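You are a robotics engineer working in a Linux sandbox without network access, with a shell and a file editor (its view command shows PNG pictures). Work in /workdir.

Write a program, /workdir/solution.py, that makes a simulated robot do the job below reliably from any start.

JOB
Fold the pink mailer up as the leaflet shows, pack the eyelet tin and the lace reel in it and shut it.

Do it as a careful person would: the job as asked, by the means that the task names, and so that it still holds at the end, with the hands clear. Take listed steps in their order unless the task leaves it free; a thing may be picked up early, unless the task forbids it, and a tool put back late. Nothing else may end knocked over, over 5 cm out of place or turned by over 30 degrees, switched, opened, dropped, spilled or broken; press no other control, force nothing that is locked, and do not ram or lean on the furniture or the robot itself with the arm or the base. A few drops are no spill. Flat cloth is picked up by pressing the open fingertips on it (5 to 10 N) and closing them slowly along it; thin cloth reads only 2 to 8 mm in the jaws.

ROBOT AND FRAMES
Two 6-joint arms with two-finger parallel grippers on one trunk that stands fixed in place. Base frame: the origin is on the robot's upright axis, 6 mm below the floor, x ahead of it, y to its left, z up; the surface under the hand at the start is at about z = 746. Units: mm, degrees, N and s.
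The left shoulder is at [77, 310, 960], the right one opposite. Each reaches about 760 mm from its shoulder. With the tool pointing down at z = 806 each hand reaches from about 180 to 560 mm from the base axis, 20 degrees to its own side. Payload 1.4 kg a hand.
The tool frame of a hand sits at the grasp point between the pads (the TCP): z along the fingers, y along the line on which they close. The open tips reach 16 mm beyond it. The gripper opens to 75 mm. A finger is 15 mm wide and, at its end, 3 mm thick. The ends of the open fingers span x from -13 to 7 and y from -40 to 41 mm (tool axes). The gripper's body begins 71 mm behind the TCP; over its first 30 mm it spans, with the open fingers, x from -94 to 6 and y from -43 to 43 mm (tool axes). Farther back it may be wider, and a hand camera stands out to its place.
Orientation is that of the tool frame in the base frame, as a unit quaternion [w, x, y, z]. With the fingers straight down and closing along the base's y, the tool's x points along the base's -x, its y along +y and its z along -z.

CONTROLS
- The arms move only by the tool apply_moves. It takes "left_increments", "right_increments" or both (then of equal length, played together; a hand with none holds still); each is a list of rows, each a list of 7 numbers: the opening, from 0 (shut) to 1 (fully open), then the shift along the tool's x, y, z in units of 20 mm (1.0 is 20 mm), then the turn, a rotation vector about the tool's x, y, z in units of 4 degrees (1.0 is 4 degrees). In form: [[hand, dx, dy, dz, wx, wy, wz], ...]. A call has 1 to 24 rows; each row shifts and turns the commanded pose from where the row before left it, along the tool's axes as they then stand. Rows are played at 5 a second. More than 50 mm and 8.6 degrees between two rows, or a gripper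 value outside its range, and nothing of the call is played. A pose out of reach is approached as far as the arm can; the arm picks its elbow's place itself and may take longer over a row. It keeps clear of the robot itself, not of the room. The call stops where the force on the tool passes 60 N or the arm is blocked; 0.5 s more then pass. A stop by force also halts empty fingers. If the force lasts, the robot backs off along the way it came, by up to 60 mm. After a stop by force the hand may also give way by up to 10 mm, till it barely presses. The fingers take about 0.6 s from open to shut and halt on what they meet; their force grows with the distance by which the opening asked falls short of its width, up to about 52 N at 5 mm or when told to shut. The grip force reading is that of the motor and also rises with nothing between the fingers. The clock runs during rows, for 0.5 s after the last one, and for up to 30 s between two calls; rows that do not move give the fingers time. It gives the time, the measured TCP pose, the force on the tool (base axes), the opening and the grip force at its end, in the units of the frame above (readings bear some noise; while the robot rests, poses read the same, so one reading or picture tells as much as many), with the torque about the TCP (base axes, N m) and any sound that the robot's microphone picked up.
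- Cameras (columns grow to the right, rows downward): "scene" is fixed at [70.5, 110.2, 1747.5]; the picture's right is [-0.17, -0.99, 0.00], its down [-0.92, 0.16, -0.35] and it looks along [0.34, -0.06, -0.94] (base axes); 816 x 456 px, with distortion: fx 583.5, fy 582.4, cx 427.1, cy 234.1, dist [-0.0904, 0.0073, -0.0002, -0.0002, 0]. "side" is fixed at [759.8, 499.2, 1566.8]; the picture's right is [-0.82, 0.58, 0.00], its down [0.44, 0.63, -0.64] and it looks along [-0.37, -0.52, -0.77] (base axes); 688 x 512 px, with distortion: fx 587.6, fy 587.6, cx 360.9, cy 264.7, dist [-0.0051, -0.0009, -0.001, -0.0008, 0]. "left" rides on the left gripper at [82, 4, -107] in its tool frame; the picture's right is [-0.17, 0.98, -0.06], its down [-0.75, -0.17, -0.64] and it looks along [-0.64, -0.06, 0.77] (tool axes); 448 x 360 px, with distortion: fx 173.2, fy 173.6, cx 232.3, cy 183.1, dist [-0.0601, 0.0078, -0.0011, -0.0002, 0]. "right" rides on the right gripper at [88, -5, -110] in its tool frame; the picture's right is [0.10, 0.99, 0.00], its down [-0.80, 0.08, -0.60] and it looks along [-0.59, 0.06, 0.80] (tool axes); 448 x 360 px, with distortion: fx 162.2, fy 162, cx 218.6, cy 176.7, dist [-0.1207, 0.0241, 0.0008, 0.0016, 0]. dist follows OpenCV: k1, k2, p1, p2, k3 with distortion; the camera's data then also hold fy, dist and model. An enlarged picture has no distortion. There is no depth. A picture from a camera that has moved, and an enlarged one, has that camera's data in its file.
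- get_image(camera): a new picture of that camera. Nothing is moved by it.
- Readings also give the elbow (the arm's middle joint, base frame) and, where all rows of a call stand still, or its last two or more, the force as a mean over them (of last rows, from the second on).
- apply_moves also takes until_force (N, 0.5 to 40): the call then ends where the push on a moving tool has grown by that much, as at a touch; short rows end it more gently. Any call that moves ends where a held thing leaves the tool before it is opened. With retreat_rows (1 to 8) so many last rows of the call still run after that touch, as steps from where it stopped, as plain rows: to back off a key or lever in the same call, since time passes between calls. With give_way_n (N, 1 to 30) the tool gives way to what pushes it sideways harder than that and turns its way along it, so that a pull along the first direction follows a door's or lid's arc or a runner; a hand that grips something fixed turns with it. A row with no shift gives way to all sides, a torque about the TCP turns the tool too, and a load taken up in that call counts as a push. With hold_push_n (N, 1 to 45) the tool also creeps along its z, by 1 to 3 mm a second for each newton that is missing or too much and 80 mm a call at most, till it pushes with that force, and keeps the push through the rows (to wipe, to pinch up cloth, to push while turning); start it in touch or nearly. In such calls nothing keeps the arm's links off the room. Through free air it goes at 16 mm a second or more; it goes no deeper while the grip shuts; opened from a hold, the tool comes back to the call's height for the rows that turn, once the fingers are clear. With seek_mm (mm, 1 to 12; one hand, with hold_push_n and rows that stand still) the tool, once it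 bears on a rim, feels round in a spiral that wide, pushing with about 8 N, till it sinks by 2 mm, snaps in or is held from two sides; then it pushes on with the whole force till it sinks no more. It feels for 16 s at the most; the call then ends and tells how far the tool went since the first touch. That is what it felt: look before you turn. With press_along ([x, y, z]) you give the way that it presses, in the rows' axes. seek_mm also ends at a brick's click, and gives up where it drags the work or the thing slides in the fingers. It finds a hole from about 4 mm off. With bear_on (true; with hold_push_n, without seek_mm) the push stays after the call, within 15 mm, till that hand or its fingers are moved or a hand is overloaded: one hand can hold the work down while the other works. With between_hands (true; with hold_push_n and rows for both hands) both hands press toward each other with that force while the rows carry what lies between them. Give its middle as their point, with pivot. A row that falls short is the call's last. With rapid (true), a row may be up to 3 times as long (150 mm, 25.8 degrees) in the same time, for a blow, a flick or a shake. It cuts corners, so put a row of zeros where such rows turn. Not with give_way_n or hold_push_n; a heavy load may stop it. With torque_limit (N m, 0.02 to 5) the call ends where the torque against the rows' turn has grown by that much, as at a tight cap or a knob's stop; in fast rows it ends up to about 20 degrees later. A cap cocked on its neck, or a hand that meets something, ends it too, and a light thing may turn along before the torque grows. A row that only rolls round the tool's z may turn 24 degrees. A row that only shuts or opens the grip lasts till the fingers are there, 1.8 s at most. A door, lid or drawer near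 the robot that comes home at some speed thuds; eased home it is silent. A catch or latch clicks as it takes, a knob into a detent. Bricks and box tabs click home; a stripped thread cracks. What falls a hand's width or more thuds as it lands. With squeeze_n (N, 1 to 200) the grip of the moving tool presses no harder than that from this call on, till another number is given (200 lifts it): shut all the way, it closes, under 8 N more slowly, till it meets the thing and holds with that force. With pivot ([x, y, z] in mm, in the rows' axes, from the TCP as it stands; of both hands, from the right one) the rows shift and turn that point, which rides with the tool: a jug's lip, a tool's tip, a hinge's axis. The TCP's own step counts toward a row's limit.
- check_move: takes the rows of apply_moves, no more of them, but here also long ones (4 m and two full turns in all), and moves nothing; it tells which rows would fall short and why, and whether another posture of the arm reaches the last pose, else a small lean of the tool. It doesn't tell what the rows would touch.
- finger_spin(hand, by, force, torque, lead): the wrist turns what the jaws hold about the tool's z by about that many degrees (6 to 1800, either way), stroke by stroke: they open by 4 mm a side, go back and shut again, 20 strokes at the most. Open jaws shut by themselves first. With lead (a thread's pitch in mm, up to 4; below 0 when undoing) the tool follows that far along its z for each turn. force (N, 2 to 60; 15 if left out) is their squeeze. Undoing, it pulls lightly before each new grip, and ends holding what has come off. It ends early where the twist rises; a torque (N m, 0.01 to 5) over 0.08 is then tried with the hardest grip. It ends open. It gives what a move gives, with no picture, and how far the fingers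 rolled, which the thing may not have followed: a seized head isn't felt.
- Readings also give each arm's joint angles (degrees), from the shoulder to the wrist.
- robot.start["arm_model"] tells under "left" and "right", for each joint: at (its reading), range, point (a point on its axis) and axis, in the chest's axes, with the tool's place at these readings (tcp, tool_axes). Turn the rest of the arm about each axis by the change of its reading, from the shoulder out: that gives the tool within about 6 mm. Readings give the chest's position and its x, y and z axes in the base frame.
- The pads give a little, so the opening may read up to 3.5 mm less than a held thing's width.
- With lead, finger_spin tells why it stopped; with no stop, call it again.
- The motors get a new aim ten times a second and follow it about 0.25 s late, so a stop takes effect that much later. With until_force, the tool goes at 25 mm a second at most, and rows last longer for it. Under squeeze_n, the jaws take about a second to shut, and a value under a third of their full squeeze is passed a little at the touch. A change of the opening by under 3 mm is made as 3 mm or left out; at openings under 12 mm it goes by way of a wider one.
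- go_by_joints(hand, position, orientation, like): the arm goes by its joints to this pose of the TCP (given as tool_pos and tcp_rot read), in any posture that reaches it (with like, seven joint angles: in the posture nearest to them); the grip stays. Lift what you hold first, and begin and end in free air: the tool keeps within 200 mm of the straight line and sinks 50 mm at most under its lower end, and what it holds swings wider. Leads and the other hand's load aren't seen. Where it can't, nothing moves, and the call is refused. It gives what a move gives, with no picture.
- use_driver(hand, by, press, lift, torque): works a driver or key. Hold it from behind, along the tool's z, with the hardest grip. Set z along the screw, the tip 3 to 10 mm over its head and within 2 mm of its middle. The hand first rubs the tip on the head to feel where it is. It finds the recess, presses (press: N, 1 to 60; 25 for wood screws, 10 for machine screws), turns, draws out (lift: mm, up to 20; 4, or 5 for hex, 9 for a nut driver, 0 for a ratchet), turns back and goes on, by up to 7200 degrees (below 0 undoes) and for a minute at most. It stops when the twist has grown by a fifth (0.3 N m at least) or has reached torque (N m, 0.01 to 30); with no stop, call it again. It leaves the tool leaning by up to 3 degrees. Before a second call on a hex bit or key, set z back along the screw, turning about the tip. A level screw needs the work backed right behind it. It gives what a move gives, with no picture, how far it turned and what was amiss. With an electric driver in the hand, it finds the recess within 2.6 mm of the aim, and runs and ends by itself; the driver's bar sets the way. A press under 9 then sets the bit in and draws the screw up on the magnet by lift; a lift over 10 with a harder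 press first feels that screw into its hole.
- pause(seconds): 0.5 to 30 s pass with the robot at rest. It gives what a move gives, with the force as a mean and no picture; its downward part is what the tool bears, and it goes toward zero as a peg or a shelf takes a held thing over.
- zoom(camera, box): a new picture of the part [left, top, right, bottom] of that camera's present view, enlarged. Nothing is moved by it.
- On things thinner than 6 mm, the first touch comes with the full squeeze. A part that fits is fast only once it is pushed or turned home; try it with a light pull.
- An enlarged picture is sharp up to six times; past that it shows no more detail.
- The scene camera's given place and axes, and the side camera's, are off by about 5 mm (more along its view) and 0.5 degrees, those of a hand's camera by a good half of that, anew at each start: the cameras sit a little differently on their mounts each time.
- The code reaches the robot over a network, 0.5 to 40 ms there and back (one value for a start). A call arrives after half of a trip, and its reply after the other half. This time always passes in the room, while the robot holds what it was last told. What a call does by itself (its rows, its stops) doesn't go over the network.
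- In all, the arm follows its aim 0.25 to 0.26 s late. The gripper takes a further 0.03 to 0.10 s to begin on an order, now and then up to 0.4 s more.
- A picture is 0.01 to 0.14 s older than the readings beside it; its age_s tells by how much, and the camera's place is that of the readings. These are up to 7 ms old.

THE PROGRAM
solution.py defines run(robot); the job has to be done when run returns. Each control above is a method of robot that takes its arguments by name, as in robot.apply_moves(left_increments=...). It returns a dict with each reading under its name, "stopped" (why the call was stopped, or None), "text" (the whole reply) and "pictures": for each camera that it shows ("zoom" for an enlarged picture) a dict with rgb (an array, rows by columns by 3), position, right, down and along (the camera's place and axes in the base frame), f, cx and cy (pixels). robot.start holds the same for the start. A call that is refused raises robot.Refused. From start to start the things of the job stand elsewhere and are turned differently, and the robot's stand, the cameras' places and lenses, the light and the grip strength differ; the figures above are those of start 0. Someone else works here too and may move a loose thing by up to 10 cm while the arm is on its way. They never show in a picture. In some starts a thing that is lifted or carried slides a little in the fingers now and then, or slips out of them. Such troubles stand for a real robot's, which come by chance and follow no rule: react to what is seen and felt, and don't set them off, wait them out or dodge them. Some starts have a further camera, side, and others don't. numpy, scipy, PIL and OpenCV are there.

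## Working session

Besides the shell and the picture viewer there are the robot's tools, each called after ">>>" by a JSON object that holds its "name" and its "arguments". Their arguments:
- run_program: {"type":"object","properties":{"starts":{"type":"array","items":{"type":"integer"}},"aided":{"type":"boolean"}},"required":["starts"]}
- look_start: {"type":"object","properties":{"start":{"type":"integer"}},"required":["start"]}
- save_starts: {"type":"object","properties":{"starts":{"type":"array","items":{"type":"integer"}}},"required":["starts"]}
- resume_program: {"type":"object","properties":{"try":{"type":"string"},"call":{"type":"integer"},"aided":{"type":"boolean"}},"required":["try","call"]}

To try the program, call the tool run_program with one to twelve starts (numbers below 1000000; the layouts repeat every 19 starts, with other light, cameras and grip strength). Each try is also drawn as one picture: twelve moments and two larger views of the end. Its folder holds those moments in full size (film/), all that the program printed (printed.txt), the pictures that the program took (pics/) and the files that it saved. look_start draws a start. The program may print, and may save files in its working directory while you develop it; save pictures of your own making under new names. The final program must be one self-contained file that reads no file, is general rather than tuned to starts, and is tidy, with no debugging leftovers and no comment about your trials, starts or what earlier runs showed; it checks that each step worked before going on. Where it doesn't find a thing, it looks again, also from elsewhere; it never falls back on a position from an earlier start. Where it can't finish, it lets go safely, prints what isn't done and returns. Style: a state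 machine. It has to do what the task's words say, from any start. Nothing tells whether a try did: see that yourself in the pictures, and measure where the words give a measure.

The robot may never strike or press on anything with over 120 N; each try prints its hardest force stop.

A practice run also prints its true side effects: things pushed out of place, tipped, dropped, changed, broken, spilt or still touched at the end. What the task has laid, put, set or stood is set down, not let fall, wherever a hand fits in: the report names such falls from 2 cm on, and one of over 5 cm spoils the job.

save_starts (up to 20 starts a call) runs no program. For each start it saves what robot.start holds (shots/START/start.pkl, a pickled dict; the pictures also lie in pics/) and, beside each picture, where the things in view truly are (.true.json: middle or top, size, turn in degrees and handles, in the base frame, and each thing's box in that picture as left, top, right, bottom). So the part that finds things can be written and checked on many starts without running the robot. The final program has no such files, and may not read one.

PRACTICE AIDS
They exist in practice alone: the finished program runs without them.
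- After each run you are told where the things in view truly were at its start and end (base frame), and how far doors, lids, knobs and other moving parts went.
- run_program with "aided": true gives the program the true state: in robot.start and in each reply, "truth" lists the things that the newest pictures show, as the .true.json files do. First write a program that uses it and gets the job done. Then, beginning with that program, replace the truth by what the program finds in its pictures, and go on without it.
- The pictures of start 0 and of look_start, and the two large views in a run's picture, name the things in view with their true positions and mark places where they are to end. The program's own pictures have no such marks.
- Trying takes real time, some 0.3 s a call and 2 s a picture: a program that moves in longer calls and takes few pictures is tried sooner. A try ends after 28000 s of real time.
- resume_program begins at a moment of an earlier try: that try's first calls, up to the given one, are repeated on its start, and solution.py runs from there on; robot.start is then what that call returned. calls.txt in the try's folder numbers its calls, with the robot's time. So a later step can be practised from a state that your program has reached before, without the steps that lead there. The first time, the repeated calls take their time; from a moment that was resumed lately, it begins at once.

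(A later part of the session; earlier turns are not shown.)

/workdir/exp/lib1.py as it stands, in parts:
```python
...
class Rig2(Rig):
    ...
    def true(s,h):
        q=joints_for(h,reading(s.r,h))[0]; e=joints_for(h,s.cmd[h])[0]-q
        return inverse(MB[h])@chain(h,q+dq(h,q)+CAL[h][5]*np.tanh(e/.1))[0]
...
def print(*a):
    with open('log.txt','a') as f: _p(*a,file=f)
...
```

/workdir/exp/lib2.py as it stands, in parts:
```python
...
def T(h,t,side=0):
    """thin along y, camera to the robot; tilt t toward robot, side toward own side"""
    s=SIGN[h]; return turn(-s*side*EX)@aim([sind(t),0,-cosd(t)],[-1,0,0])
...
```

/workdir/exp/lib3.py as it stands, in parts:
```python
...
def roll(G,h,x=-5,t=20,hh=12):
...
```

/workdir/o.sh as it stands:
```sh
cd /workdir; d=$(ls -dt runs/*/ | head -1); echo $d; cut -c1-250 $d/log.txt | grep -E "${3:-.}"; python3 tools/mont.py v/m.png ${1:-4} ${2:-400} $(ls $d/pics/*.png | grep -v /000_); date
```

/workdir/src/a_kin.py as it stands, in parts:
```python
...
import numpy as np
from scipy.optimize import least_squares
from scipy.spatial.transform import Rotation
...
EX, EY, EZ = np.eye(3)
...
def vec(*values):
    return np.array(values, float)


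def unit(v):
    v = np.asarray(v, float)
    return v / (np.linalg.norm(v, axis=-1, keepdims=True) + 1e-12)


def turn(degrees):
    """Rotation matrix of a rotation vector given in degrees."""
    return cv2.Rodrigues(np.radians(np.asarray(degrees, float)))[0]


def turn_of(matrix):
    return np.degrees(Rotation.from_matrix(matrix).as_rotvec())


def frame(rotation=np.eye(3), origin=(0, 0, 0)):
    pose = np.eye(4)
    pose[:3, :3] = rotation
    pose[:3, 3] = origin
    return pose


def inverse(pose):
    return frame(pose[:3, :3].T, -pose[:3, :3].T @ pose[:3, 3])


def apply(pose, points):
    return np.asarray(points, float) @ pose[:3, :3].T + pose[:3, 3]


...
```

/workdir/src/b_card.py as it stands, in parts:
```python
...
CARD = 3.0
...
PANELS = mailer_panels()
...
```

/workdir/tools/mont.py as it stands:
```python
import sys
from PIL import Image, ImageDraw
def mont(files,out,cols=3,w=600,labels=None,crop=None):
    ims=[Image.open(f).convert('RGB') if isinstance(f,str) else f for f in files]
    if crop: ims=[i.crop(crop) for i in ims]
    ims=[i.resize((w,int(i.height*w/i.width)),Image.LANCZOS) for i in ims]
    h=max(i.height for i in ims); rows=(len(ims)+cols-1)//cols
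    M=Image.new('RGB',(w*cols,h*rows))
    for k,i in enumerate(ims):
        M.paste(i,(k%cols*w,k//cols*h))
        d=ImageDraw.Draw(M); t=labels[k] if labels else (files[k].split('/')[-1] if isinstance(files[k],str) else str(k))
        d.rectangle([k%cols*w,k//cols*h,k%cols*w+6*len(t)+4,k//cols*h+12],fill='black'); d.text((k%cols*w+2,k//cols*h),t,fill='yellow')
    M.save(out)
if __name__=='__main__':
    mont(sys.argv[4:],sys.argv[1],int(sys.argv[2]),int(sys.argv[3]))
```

```bash
cd /workdir && sh o.sh 5 340 | sed "s/'lbe': 102,*//;s/'fw': 1,*//;s/'bw': 13,*//;s/'rbe': 89,*//"; d=$(ls -dt runs/*/ | head -1); python3 tools/mont.py v/m.png 3 500 $(ls $d/pics/*left.png | tail -3|head -1) $(ls $d/pics/*zoom.png | tail -2)
```

```text
runs/032_start0/
engage r goal [ -10.  -204.    13.7] tip [  -9.7 -204.2   15.4] F [-2.5 -4.1  1.3] w 73.6
== engage 135.9 [46.5 38.6  0. ] -3.0 0 {'riw': 17,    'rwt': 8, } 
over r goal [-10.  -50.   64.6] tip [ -9.  -46.2  70.4] F [-1.9 -1.8  2. ] w 73.9
== over 143.0 [46.5 38.6  0. ] -3.0 0 {'rwt': 30, 'riw': 70, 'row': 77,    } 
down r goal [-10.  -48.5  56.9] tip [ -9.2 -53.7  55. ] F [-0.9  0.6  1.9] w 58.9
== down 144.2 [46.5 38.6  0. ] -3.0 0 {'rwt': 30, 'riw': 95, 'row': 71,    } 
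down r goal [-10.  -47.8  49.7] tip [-10.2 -53.4  47. ] F [-1.1 -3.   2.8] w 49.9
== down 145.4 [46.5 38.6  0. ] -3.0 0 {'riw': 105, 'rwt': 29, 'row': 67,    } 
down r goal [-10.  -49.1  42.1] tip [-10.3 -58.6  39.7] F [-0.6 -4.1  0.7] w 41.3
== down 146.4 [46.5 38.6  0. ] -3.0 0 {'riw': 117, 'rwt': 28, 'row': 69,    } 
down r goal [-10.  -52.3  34.6] tip [-10.3 -61.5  32.7] F [-3.6 -5.2  1.7] w 30.4
== down 147.6 [46.5 38.6  0. ] -3.0 0 {'riw': 129, 'rwt': 26, 'row': 78,    } 
close r goal [-10.  -68.7  26. ] tip [ -7.2 -71.5  30. ] F [0.1 1.3 2.5] w 22.1
close r goal [-10.  -71.7  26. ] tip [ -6.  -74.4  28.5] F [ 2.7  5.5 -0.5] w 13.8
pinch r goal [-10.  -74.7  26. ] tip [ -6.5 -75.8  28.3] F [1.4 3.3 0.1] w 10.9
== pinch 151.3 [46.5 38.6  0. ] -3.0 0 {'riw': 148, 'row': 90, 'rwt': 24,    } 
MARK pinch 140
press r goal [-10.  -74.7  23. ] tip [ -8.4 -74.7  26.5] F [-1.2  0.7  7.8] w 10.2
== press 152.9 [46.5 38.6  0. ] -3.0 0 {'riw': 147, 'row': 90, 'rwt': 26,  'rbe': 90,  } 
press r goal [-10.  -74.7  20. ] tip [ -8.1 -76.2  21.1] F [-1.   0.7 13.4] w 10.2
== press 153.9 [46.5 38.6  0. ] -3.0 0 {'riw': 142, 'row': 90, 'rwt': 33,    } 
press r goal [-10.  -74.7  17. ] tip [-12.6 -79.1   1.5] F [ 0.7  1.8 10. ] w 9.9
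== press 155.0 [45.7 37.4  0. ] -3.0 0 {'row': 89, 'riw': 128, 'rwt': 50,    } 
== open 157.0 [45.7 37.4  0. ] -3.0 0 {'riw': 130, 'row': 76, 'rwt': 31,  'rbe': 82,  } 
== gone 158.7 [45.7 37.4  0. ] -3.0 0 {'riw': 85, 'rwt': 23,  'row': 50,   'rbe': 82} 
== done 160.9 [45.7 37.4  0. ] -3.0 0 {   'rwt': 23, 'riw': 85, 'row': 50, 'rbe': 82} 
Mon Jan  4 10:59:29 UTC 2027
```

View /workdir/v/m.png

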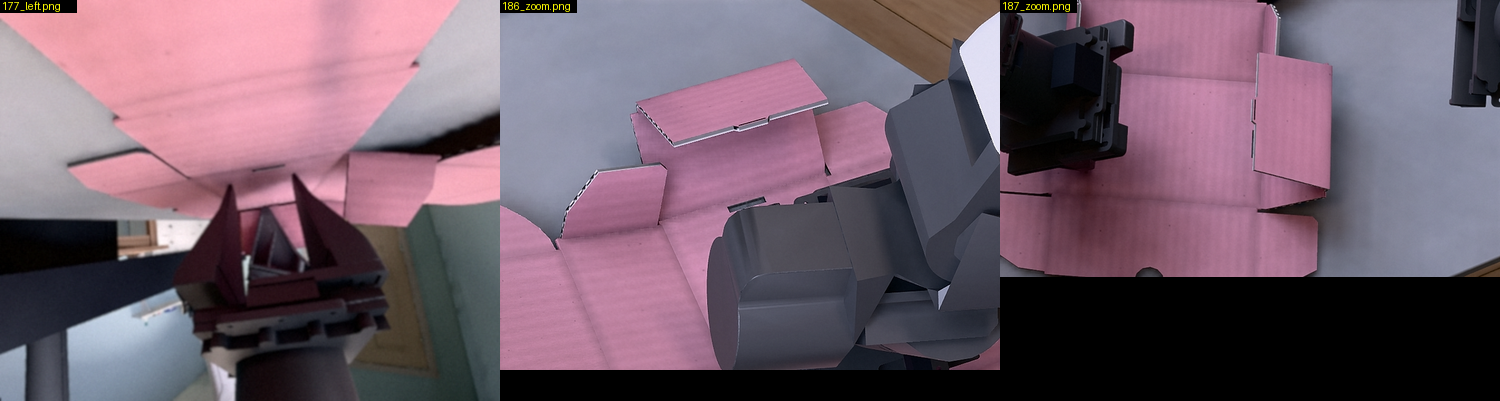

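```bash
cd /workdir
cat > src/c_see.py <<'E'


# ---------------------------------------------------------------- pictures

TABLE_HEIGHT = 746


def camera_pose(picture):
    """The camera's pose in the base frame, as the robot tells it."""
    u, _, v = np.linalg.svd(np.column_stack([picture['right'], picture['down'], picture['along']]))
    return frame(u @ v, picture['position'])


def nudge(values):
    return frame(turn(values[:3]), values[3:])


def sample(image, pixels):
    """The image's values at an array of pixels; 0 outside it."""
    grid = np.clip(pixels, -1e4, 1e4).astype('f4').reshape(len(pixels), -1, 2)
    return cv2.remap(image, grid, None, cv2.INTER_LINEAR).reshape(pixels.shape[:-1] + image.shape[2:])


class View:
    """A picture and the pose of its camera."""

    def __init__(self, picture, pose):
        self.pose = pose
        self.rgb = cv2.GaussianBlur(picture['rgb'].astype('f4'), (0, 0), 0.7)
        self.size = vec(*self.rgb.shape[1::-1])
        self.focal = vec(picture['f'], picture.get('fy', picture['f']))
        self.centre = vec(picture['cx'], picture['cy'])
        self.distortion = picture.get('dist')
        red, green, blue = cv2.split(self.rgb)
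        self.pink = red - green + 1.2 * np.minimum(blue - green, 0)

    def pixels(self, points, pose=None):
        """Where points show; those that the lens doesn't take in land far outside the picture."""
        local = apply(inverse(self.pose if pose is None else pose), points)
        flat = local[..., :2] / np.maximum(local[..., 2:], 5)
        if self.distortion is not None:
            k1, k2, p1, p2, k3 = self.distortion
            x, y = flat[..., 0], flat[..., 1]
            r = np.minimum(x * x + y * y, 2.5)
            gain = np.where(r < 2.5, 1 + k1 * r + k2 * r ** 2 + k3 * r ** 3, 3)
            flat = np.stack([x * gain + 2 * p1 * x * y + p2 * (r + 2 * x * x),
                             y * gain + 2 * p2 * x * y + p1 * (r + 2 * y * y)], -1)
        return self.centre + self.focal * flat

    def holds(self, pixels):
        return ((pixels > 1) & (pixels < self.size - 2)).all(-1)

    def box_round(self, points):
        pixels = self.pixels(points)
        return np.r_[np.maximum(pixels.min(0), 0), np.minimum(pixels.max(0), self.size)].tolist()


class Plan:
    """A grid over a level plane: rows run along x and columns along y."""

    def __init__(self, low, high, step):
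        self.low, self.step = vec(*low), step
        self.xy = np.stack(np.meshgrid(*(np.arange(a, b, step) for a, b in zip(low, high)), indexing='ij'), -1)

    def pixels(self, view, height):
        return view.pixels(np.dstack([self.xy, np.full(self.xy.shape[:2], height)]))

    def cells(self, points):
        return ((np.asarray(points)[..., :2] - self.low) / self.step)[..., ::-1]

    def mask(self, outlines):
        mask = np.zeros(self.xy.shape[:2], 'u1')
        for outline in outlines:
            cv2.fillPoly(mask, [np.round(self.cells(outline) * 16).astype('i4')], 1, shift=4)
        return mask


def disc(radius):
    return cv2.getStructuringElement(cv2.MORPH_ELLIPSE, (2 * int(radius) + 1,) * 2)


def find_flat_blank(view, middle, height):
    """The pose of the flat blank on a level plane, to some millimetres, and how well it matches."""
    plan, patch = Plan(middle - 620, middle + 620, 4), Plan((-292, -292), (293, 293), 4)
    pink = np.clip(sample(view.pink, plan.pixels(view, height)), 0, 50)
    best = (0, None)
    for yaw in range(-180, 180, 3):
        inside = patch.mask([outline @ turn(yaw * EZ).T for *_, outline in PANELS.values()])
        ring = cv2.dilate(inside, disc(6)) - inside
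        match = cv2.matchTemplate(pink, (inside / inside.sum() - ring / ring.sum()).astype('f4'), cv2.TM_CCORR)
        _, score, _, (column, row) = cv2.minMaxLoc(match)
        if score > best[0]:
            best = (score, frame(turn(yaw * EZ), (*plan.xy[row, column] + 292, height)))
    return best[::-1]


def blank_rim():
    """Points on the upper rim of the flat blank that have bare table beside them, and their outward normals."""
    plan = Plan((-130, -230), (280, 230), 0.5)
    card = plan.mask([outline for *_, outline in PANELS.values()])
    points, normals = np.vstack([RIMS[name][0] for name in PANELS]), np.vstack([RIMS[name][1] for name in PANELS])
    free = sample(card, plan.cells(points[:, None] + normals[:, None] * vec(3, 6, 9)[:, None])).max(1) == 0
    free &= (abs(points[:, 1]) < 204) | (abs(points[:, 0]) > 12)
    return points[free] + CARD / 2 * EZ, normals[free]


BLANK_RIM = blank_rim()


def rim_contrast(view, pose):
    points, normals = BLANK_RIM
    pixels = view.pixels(points[::3, None] + normals[::3, None] * vec(-7, 7)[:, None], pose)
    pink = np.clip(sample(view.pink, pixels), 0, 45)
    return (pink[:, 0] - pink[:, 1]) @ view.holds(pixels).all(1)


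def sight_flat_blank(view, reaches):
    """Corrects the camera's pose by the flat blank's rim. Gives the spread of that pose, or None."""
    points, normals = BLANK_RIM
    for reach in reaches:
        pixels = view.pixels(points)
        along = unit(view.pixels(points + np.cross(normals, EZ)) - pixels)
        across = along[:, ::-1] * (-1, 1)
        across *= np.sign(((view.pixels(points + normals) - pixels) * across).sum(1))[:, None]
        steps = np.arange(-reach - 3, reach + 3.1, 0.25)
        lines = pixels[:, None] + across[:, None] * steps[:, None]
        pink, light = sample(view.pink, lines), sample(view.rgb, lines).mean(-1)
        peak = gaussian_filter1d(pink, 2, order=1)[:, 12:-12].argmin(1)
        rows = np.arange(len(peak))
        good = view.holds(lines).all(1) & (pink[rows, peak] - pink[rows, peak + 24] > 16)
        good &= light[rows, peak + 24] > 0.4 * light[rows, peak]
        if good.sum() < 80:
            return None
        found = lines[rows, peak + 12][good]
        fit = least_squares(lambda x: ((view.pixels(points[good], view.pose @ nudge(x)) - found) * across[good]).sum(1),
                            np.zeros(6), loss='cauchy', f_scale=max(0.4, reach / 6), max_nfev=30)
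        view.pose = view.pose @ nudge(fit.x)
    if np.mean(abs(fit.fun) < 1) < 0.7:
        return None
    return np.linalg.inv(fit.jac.T @ fit.jac + 1e-4 * np.eye(6))
E
cat >> src/b_card.py <<'E'


def rim_of(outline, step=3):
    """Points along an outline and their outward normals."""
    points, normals = [], []
    following = np.roll(outline, -1, 0)
    sense = np.sign(np.cross(outline, following)[:, 2].sum())
    for a, b in zip(outline, following):
        for distance in np.arange(2, np.linalg.norm(b - a) - 1.9, step):
            points.append(a + distance * unit(b - a))
            normals.append(sense * np.cross(unit(b - a), EZ))
    return np.array(points), np.array(normals)


RIMS = {name: rim_of(outline) for name, (*_, outline) in PANELS.items()}
E
sed -i 's/^from scipy.optimize/from scipy.ndimage import gaussian_filter1d\nfrom scipy.optimize/' src/a_kin.py
cat > tools/env.py <<'E'
import glob,pickle,json,sys,time
for _f in sorted(glob.glob('/workdir/src/*.py')): exec(compile(open(_f).read(),_f,'exec'))
sys.path.insert(0,'/workdir/tools')
from mont import mont
from PIL import Image
np.set_printoptions(precision=1,suppress=True,linewidth=200)
def shot(k):
    s=pickle.load(open(f'/workdir/shots/{k}/start.pkl','rb')); th={}
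    for f in glob.glob(f'/workdir/shots/{k}/pics/*.true.json'): th.update({t['name']:t for t in json.load(open(f))['things']})
    return s,th
def show(ims,cols=4,w=400,labels=None): mont([Image.fromarray(np.clip(i,0,255).astype('u1')) for i in ims],'/workdir/v/m.png',cols,w,labels)
E
cat > /tmp/t.py <<'E'
exec(open('/workdir/tools/env.py').read())
for k in range(19):
    s,th=shot(k); c=s['pictures']['scene']; v=View(c,camera_pose(c)); t=time.time()
    P,sc=find_flat_blank(v,vec(380,0),746); m=th['pink mailer']; C=v.pose; v.pose=inverse(P)@C; sp=sight_flat_blank(v,(6,3,2)); Q=C@inverse(v.pose)
    print(k,round(sc),P[:3,3]-m['centre'],turn_of(P[:3,:3])[2]-m['yaw']-90,Q[:3,3]-m['centre'],turn_of(Q[:3,:3]),sp is not None,round(time.time()-t,1))
E
python3 /tmp/t.py
```

```text
0 44 [ 2. -4. -2.] -1.0 [ 2.6 -3.3  1.2] [ -0.2   0.  -10.7] True 0.3
1 27 [6. 6. 4.] 0.0 [ 5.5  5.  -4.5] [ 0.7 -0.2 -2.5] True 0.3
2 42 [ 7. -3.  3.] 1.0 [ 5.6 -3.2 -2.3] [-0.4  0.  -6.7] True 0.3
3 43 [1. 4. 2.] 1.0 [2.1 5.  2.2] [ 0.4  0.1 -0.6] True 0.2
4 40 [ 0. -5.  3.] 0.0 [-1.  -5.2  6.8] [0.1 0.1 9.1] True 0.3
5 38 [-6. -2. 12.] 0.0 [-3.3  3.1  0.1] [0.1 0.4 0.2] True 0.3
6 39 [-1. 14.  4.] 2.0 [-0.5 14.1 -2. ] [ 1.   0.5 13.7] True 0.3
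7 39 [12.  8. 11.] -1.0 [13.5  4.4 -4.1] [  0.2  -0.1 -38.1] True 0.2
8 44 [3. 6. 6.] 0.0 [  5.8   6.7 -13.4] [ 0.1  0.  20.8] True 0.3
9 42 [2. 2. 9.] -1.0 [ 3.1 -1.2 -5.6] [ -0.8  -0.7 -17.2] True 0.3
10 39 [-3.  5.  8.] -1.0 [ 2.4  4.8 -3.5] [0.2 0.4 4.2] True 0.3
11 38 [-1. -8.  2.] 1.0 [ 0.4 -5.3 -5.8] [  0.1   0.3 -12.7] True 0.3
12 35 [10. 10. 14.] -1.0 [10.5  6.8  4.8] [  0.9  -0.2 -43.6] True 0.3
13 43 [-6. 11.  0.] 1.0 [-5.5 11.5 -2.9] [ 0.7  0.6 -0.9] True 0.3
14 33 [ -4. -11.   8.] 0.0 [-3.1 -6.4 -4.4] [-0.1  0.3 -6.3] True 0.3
15 41 [-6. -6.  0.] 0.0 [-4.5 -4.  -2.3] [  0.1   0.4 -51.4] True 0.3
16 47 [ 1.  4. 10.] 1.0 [ 5.4  5.2 -6.8] [-0.1  0.3 17.2] True 0.3
17 38 [ 2. -1.  4.] -1.0 [ 1.1 -0.7  3.3] [ 0.   1.1 -4.7] True 0.3
18 38 [-4. 17. 12.] -1.0 [-1.8 15.6  2.3] [  0.5   0.5 -35.5] True 0.3
```

```bash
cd /workdir && ls && ls src tools exp runs
```

```text
b.sh
exp
o.sh
pics
runs
shots
solution.py
src
start0
tools
v
exp:
cal1.py
carve.py
e1.py
e10.py
e11.py
e12.py
e13.py
e14.py
e15.py
e16.py
e2.py
e3.py
e4.py
e5.py
e6.py
e7.py
e8.py
e9.py
lib0.py
lib1.py
lib2.py
lib3.py

runs:
002_start0
003_start0
004_start0
004_start17
005_start0
006_start0
007_start0
008_start0
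009_start0
010_start0
011_start0
012_start0
013_start0
014_start0
015_start0
016_start0
017_start0
018_start0
019_start0
020_start0
020_start10
020_start3
021_start0
022_start0
023_start0
024_start0
025_start0
026_start0
027_start0
028_start0
029_start0
030_start0
031_start0
032_start0

src:
a_kin.py
b_card.py
c_see.py

tools:
env.py
flatfit.py
hand.py
mock.py
mont.py
t1.py
t2.py
t3.py
t4.py
t5.py
t6.py
t7.py
t8.py
t9.py
```

```bash
cd /workdir && cat src/a_kin.py src/b_card.py src/c_see.py
```

```text
import cv2
import numpy as np
from scipy.ndimage import gaussian_filter1d
from scipy.optimize import least_squares
from scipy.spatial.transform import Rotation

HANDS = ('left', 'right')
SIGN = {'left': 1, 'right': -1}
OTHER = {'left': 'right', 'right': 'left'}
EX, EY, EZ = np.eye(3)
DOWN = np.diag([-1.0, 1.0, -1.0])


# ---------------------------------------------------------------- geometry

def vec(*values):
    return np.array(values, float)


def unit(v):
    v = np.asarray(v, float)
    return v / (np.linalg.norm(v, axis=-1, keepdims=True) + 1e-12)


def turn(degrees):
    """Rotation matrix of a rotation vector given in degrees."""
    return cv2.Rodrigues(np.radians(np.asarray(degrees, float)))[0]


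def turn_of(matrix):
    return np.degrees(Rotation.from_matrix(matrix).as_rotvec())


def frame(rotation=np.eye(3), origin=(0, 0, 0)):
    pose = np.eye(4)
    pose[:3, :3] = rotation
    pose[:3, 3] = origin
    return pose


def inverse(pose):
    return frame(pose[:3, :3].T, -pose[:3, :3].T @ pose[:3, 3])


def apply(pose, points):
    return np.asarray(points, float) @ pose[:3, :3].T + pose[:3, 3]


def about(point, degrees):
    """The motion that turns by a rotation vector about a point."""
    rotation = turn(degrees)
    return frame(rotation, point - rotation @ point)


# ---------------------------------------------------------------- arm kinematics

WRIST = vec(-44, 0, -166.3)
JOINT_LOW = vec(-148, -88, 2, -88, 2, -118)
JOINT_HIGH = vec(173, 118, 175, 88, 178, 118)
JOINT_HOME = vec(0, 0, 90, 0, 90, 0)


def chain(hand, q):
    """Tool pose, joint places and joint axes at the joint angles q."""
    s = SIGN[hand]
    links = [vec(60, 300 * s, 960), vec(20, 0, 0), vec(0, 0, 264), vec(245, 0, 60), vec(74, 0, 0), vec(0, 0, 0)]
    local_axes = [-s * EZ, EY, EY, EY, s * EZ, -s * EX]
    place, rotation, places, axes = np.zeros(3), np.eye(3), [], []
    for link, axis, angle in zip(links, local_axes, q - JOINT_HOME):
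        place = place + rotation @ link
        places.append(place)
        axes.append(rotation @ axis)
        rotation = rotation @ turn(axis * angle)
    rotation = rotation @ np.column_stack([-EZ, EY, EX])
    return frame(rotation, place - rotation @ WRIST), np.array(places), np.array(axes)


def joints_for(hand, pose):
    """Joint angles for a tool pose, and how many degrees they stay inside their limits."""
    s = SIGN[hand]
    wrist = apply(pose, WRIST) - vec(60, 300 * s, 960)
    heading = np.degrees(np.arctan2(wrist[1], wrist[0]))
    tool = turn(-heading * EZ) @ pose[:3, :3]
    pitch = np.arctan2(-tool[2, 2], tool[0, 2])
    swing = np.degrees(np.arcsin(np.clip(tool[1, 2], -1, 1)))
    rest = turn(-swing * EZ) @ turn(-np.degrees(pitch) * EY) @ tool
    roll = np.degrees(np.arctan2(rest[2, 1], rest[1, 1]))
    out = np.hypot(wrist[0], wrist[1]) - 20 - 74 * np.cos(pitch)
    up = wrist[2] + 74 * np.sin(pitch)
    upper, fore, span = 264.0, np.hypot(245, 60), np.hypot(out, up)
    bend = np.arccos(np.clip((span ** 2 - upper ** 2 - fore ** 2) / (2 * upper * fore), -1, 1))
    shoulder = np.degrees(np.arctan2(out, up) - np.arctan2(fore * np.sin(bend), upper + fore * np.cos(bend)))
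    elbow = np.degrees(bend + np.arctan2(60, 245))
    q = vec(-s * heading, shoulder, elbow, np.degrees(pitch) - shoulder - elbow + 90, 90 + s * swing, -s * roll)
    return q, min(np.min(q - JOINT_LOW), np.min(JOINT_HIGH - q), (upper + fore - 8 - span) / 2)


CHEST_FRONT, CHEST_TOP = 150, 835
HAND_BALLS = np.array([(0, 0, 10, 7), (-10, 0, -10, 17), (-22, 0, -35, 28), (-44, 0, -112, 30), (-44, 0, -140, 30),
                       (85, 0, -115, 21), (50, 0, -125, 12), (15, 0, -125, 12)]
                      + [(x, y, -72, 26) for x in (-14, -72) for y in (-21, 21)], float)


def arm_balls(hand, q):
    """Middles and radii of balls that cover the hand, the wrist motors and the forearm."""
    pose, places, axes = chain(hand, q)
    out = SIGN[hand] * axes[4]
    arm = [places[4], places[4] + 40 * out, places[4] + 75 * out, places[3],
           *(places[3] + k * (places[2] - places[3]) for k in (0.2, 0.4, 0.6))]
    return np.vstack([apply(pose, HAND_BALLS[:, :3]), arm]), np.r_[HAND_BALLS[:, 3], 36, 38, 38, 42, 32, 32, 32]


def chest_gap(balls):
    middles, radii = balls
    beyond = middles[:, [0, 2]] - (CHEST_FRONT, CHEST_TOP)
    plate = np.linalg.norm(np.maximum(beyond, 0), axis=1) + np.minimum(beyond.max(1), 0)
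    post = np.hypot(middles[:, 0] - 60, abs(middles[:, 1]) - 300) - 50 + np.maximum(middles[:, 2] - 1000, 0)
    return (np.minimum(plate, post) - radii).min()


def arm_gap(one, other):
    return (np.linalg.norm(one[0][:, None] - other[0], axis=2) - one[1][:, None] - other[1]).min()


# ---------------------------------------------------------------- the mailer

# The mailer's frame: the origin in the middle of its base, x toward the lid, y to the left.
CARD = 3.0


def both_sides(half):
    return half + [(x, -y) for x, y in reversed(half)]


def mailer_panels():
    """For each panel its parent, a point of its crease, the way it runs from there, and its flat outline."""
    notch = [(-110.5 + 11 * np.sin(a), 11 * np.cos(a)) for a in np.radians([0, 35, 70])]
    panels = {
        'base': (None, (0, 0), (1, 0), both_sides([(-49, 78.2), (49, 78.2)])),
        'front': ('base', (-49, 0), (-1, 0), both_sides([(-49, 75), (-110.5, 75)] + notch)),
        'back': ('base', (49, 0), (1, 0), both_sides([(49, 75), (110, 75)])),
        'lid': ('back', (110, 0), (1, 0), both_sides([(110, 67), (205.5, 67)])),
        'flap': ('lid', (205.5, 0), (1, 0),
                 both_sides([(205.5, 62.5), (240, 62.5), (247.8, 61), (254.5, 56.5), (259, 49.8), (260.5, 42)])),
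    }
    for side, s in SIGN.items():
        ear = [(52.5, 75), (52.5, 116), (56, 120), (92.5, 120), (107.5, 94.5), (108, 75)]
        wing = [(112, 67), (113.5, 76), (121, 92), (134, 106), (153, 119.5), (181.5, 119.5), (198.5, 67)]
        for name, parent, crease, outline in [
            ('front ear', 'front', 75, [(-x, y) for x, y in ear]),
            ('back ear', 'back', 75, ear),
            ('wing', 'lid', 67, wing),
            ('outer', 'base', 78.2, [(-50.5, 78.2), (-50.5, 139.2), (50.5, 139.2), (50.5, 78.2)]),
            ('top', side + ' outer', 139.2, [(-46.5, 139.2), (-46.2, 146.2), (46.2, 146.2), (46.5, 139.2)]),
            ('inner', side + ' top', 146.2, [(-46.2, 146.2), (-43.5, 205.5), (43.5, 205.5), (46.2, 146.2)]),
        ]:
            panels[f'{side} {name}'] = (parent, (0, s * crease), (0, s), [(x, s * y) for x, y in outline])
    return {name: (parent, vec(*point, 0), vec(*way, 0), np.array([vec(x, y, 0) for x, y in outline]))
            for name, (parent, point, way, outline) in panels.items()}


PANELS = mailer_panels()


def panel_poses(angles):
    """The motion of each panel from the flat blank at these crease angles."""
    poses = {None: np.eye(4)}
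    for name, (parent, point, way, _) in PANELS.items():
        angle = angles.get(name, 0)
        poses[name] = poses[parent] @ about(point, angle * vec(way[1], -way[0], 0)) if angle else poses[parent]
    return poses


def rim_of(outline, step=3):
    """Points along an outline and their outward normals."""
    points, normals = [], []
    following = np.roll(outline, -1, 0)
    sense = np.sign(np.cross(outline, following)[:, 2].sum())
    for a, b in zip(outline, following):
        for distance in np.arange(2, np.linalg.norm(b - a) - 1.9, step):
            points.append(a + distance * unit(b - a))
            normals.append(sense * np.cross(unit(b - a), EZ))
    return np.array(points), np.array(normals)


RIMS = {name: rim_of(outline) for name, (*_, outline) in PANELS.items()}


# ---------------------------------------------------------------- pictures

TABLE_HEIGHT = 746


def camera_pose(picture):
    """The camera's pose in the base frame, as the robot tells it."""
    u, _, v = np.linalg.svd(np.column_stack([picture['right'], picture['down'], picture['along']]))
    return frame(u @ v, picture['position'])


def nudge(values):
    return frame(turn(values[:3]), values[3:])


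def sample(image, pixels):
    """The image's values at an array of pixels; 0 outside it."""
    grid = np.clip(pixels, -1e4, 1e4).astype('f4').reshape(len(pixels), -1, 2)
    return cv2.remap(image, grid, None, cv2.INTER_LINEAR).reshape(pixels.shape[:-1] + image.shape[2:])


class View:
    """A picture and the pose of its camera."""

    def __init__(self, picture, pose):
        self.pose = pose
        self.rgb = cv2.GaussianBlur(picture['rgb'].astype('f4'), (0, 0), 0.7)
        self.size = vec(*self.rgb.shape[1::-1])
        self.focal = vec(picture['f'], picture.get('fy', picture['f']))
        self.centre = vec(picture['cx'], picture['cy'])
        self.distortion = picture.get('dist')
        red, green, blue = cv2.split(self.rgb)
        self.pink = red - green + 1.2 * np.minimum(blue - green, 0)

    def pixels(self, points, pose=None):
        """Where points show; those that the lens doesn't take in land far outside the picture."""
        local = apply(inverse(self.pose if pose is None else pose), points)
        flat = local[..., :2] / np.maximum(local[..., 2:], 5)
        if self.distortion is not None:
            k1, k2, p1, p2, k3 = self.distortion
            x, y = flat[..., 0], flat[..., 1]
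            r = np.minimum(x * x + y * y, 2.5)
            gain = np.where(r < 2.5, 1 + k1 * r + k2 * r ** 2 + k3 * r ** 3, 3)
            flat = np.stack([x * gain + 2 * p1 * x * y + p2 * (r + 2 * x * x),
                             y * gain + 2 * p2 * x * y + p1 * (r + 2 * y * y)], -1)
        return self.centre + self.focal * flat

    def holds(self, pixels):
        return ((pixels > 1) & (pixels < self.size - 2)).all(-1)

    def box_round(self, points):
        pixels = self.pixels(points)
        return np.r_[np.maximum(pixels.min(0), 0), np.minimum(pixels.max(0), self.size)].tolist()


class Plan:
    """A grid over a level plane: rows run along x and columns along y."""

    def __init__(self, low, high, step):
        self.low, self.step = vec(*low), step
        self.xy = np.stack(np.meshgrid(*(np.arange(a, b, step) for a, b in zip(low, high)), indexing='ij'), -1)

    def pixels(self, view, height):
        return view.pixels(np.dstack([self.xy, np.full(self.xy.shape[:2], height)]))

    def cells(self, points):
        return ((np.asarray(points)[..., :2] - self.low) / self.step)[..., ::-1]

    def mask(self, outlines):
        mask = np.zeros(self.xy.shape[:2], 'u1')
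        for outline in outlines:
            cv2.fillPoly(mask, [np.round(self.cells(outline) * 16).astype('i4')], 1, shift=4)
        return mask


def disc(radius):
    return cv2.getStructuringElement(cv2.MORPH_ELLIPSE, (2 * int(radius) + 1,) * 2)


def find_flat_blank(view, middle, height):
    """The pose of the flat blank on a level plane, to some millimetres, and how well it matches."""
    plan, patch = Plan(middle - 620, middle + 620, 4), Plan((-292, -292), (293, 293), 4)
    pink = np.clip(sample(view.pink, plan.pixels(view, height)), 0, 50)
    best = (0, None)
    for yaw in range(-180, 180, 3):
        inside = patch.mask([outline @ turn(yaw * EZ).T for *_, outline in PANELS.values()])
        ring = cv2.dilate(inside, disc(6)) - inside
        match = cv2.matchTemplate(pink, (inside / inside.sum() - ring / ring.sum()).astype('f4'), cv2.TM_CCORR)
        _, score, _, (column, row) = cv2.minMaxLoc(match)
        if score > best[0]:
            best = (score, frame(turn(yaw * EZ), (*plan.xy[row, column] + 292, height)))
    return best[::-1]


def blank_rim():
    """Points on the upper rim of the flat blank that have bare table beside them, and their outward normals."""
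    plan = Plan((-130, -230), (280, 230), 0.5)
    card = plan.mask([outline for *_, outline in PANELS.values()])
    points, normals = np.vstack([RIMS[name][0] for name in PANELS]), np.vstack([RIMS[name][1] for name in PANELS])
    free = sample(card, plan.cells(points[:, None] + normals[:, None] * vec(3, 6, 9)[:, None])).max(1) == 0
    free &= (abs(points[:, 1]) < 204) | (abs(points[:, 0]) > 12)
    return points[free] + CARD / 2 * EZ, normals[free]


BLANK_RIM = blank_rim()


def rim_contrast(view, pose):
    points, normals = BLANK_RIM
    pixels = view.pixels(points[::3, None] + normals[::3, None] * vec(-7, 7)[:, None], pose)
    pink = np.clip(sample(view.pink, pixels), 0, 45)
    return (pink[:, 0] - pink[:, 1]) @ view.holds(pixels).all(1)


def sight_flat_blank(view, reaches):
    """Corrects the camera's pose by the flat blank's rim. Gives the spread of that pose, or None."""
    points, normals = BLANK_RIM
    for reach in reaches:
        pixels = view.pixels(points)
        along = unit(view.pixels(points + np.cross(normals, EZ)) - pixels)
        across = along[:, ::-1] * (-1, 1)
        across *= np.sign(((view.pixels(points + normals) - pixels) * across).sum(1))[:, None]
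        steps = np.arange(-reach - 3, reach + 3.1, 0.25)
        lines = pixels[:, None] + across[:, None] * steps[:, None]
        pink, light = sample(view.pink, lines), sample(view.rgb, lines).mean(-1)
        peak = gaussian_filter1d(pink, 2, order=1)[:, 12:-12].argmin(1)
        rows = np.arange(len(peak))
        good = view.holds(lines).all(1) & (pink[rows, peak] - pink[rows, peak + 24] > 16)
        good &= light[rows, peak + 24] > 0.4 * light[rows, peak]
        if good.sum() < 80:
            return None
        found = lines[rows, peak + 12][good]
        fit = least_squares(lambda x: ((view.pixels(points[good], view.pose @ nudge(x)) - found) * across[good]).sum(1),
                            np.zeros(6), loss='cauchy', f_scale=max(0.4, reach / 6), max_nfev=30)
        view.pose = view.pose @ nudge(fit.x)
    if np.mean(abs(fit.fun) < 1) < 0.7:
        return None
    return np.linalg.inv(fit.jac.T @ fit.jac + 1e-4 * np.eye(6))
```

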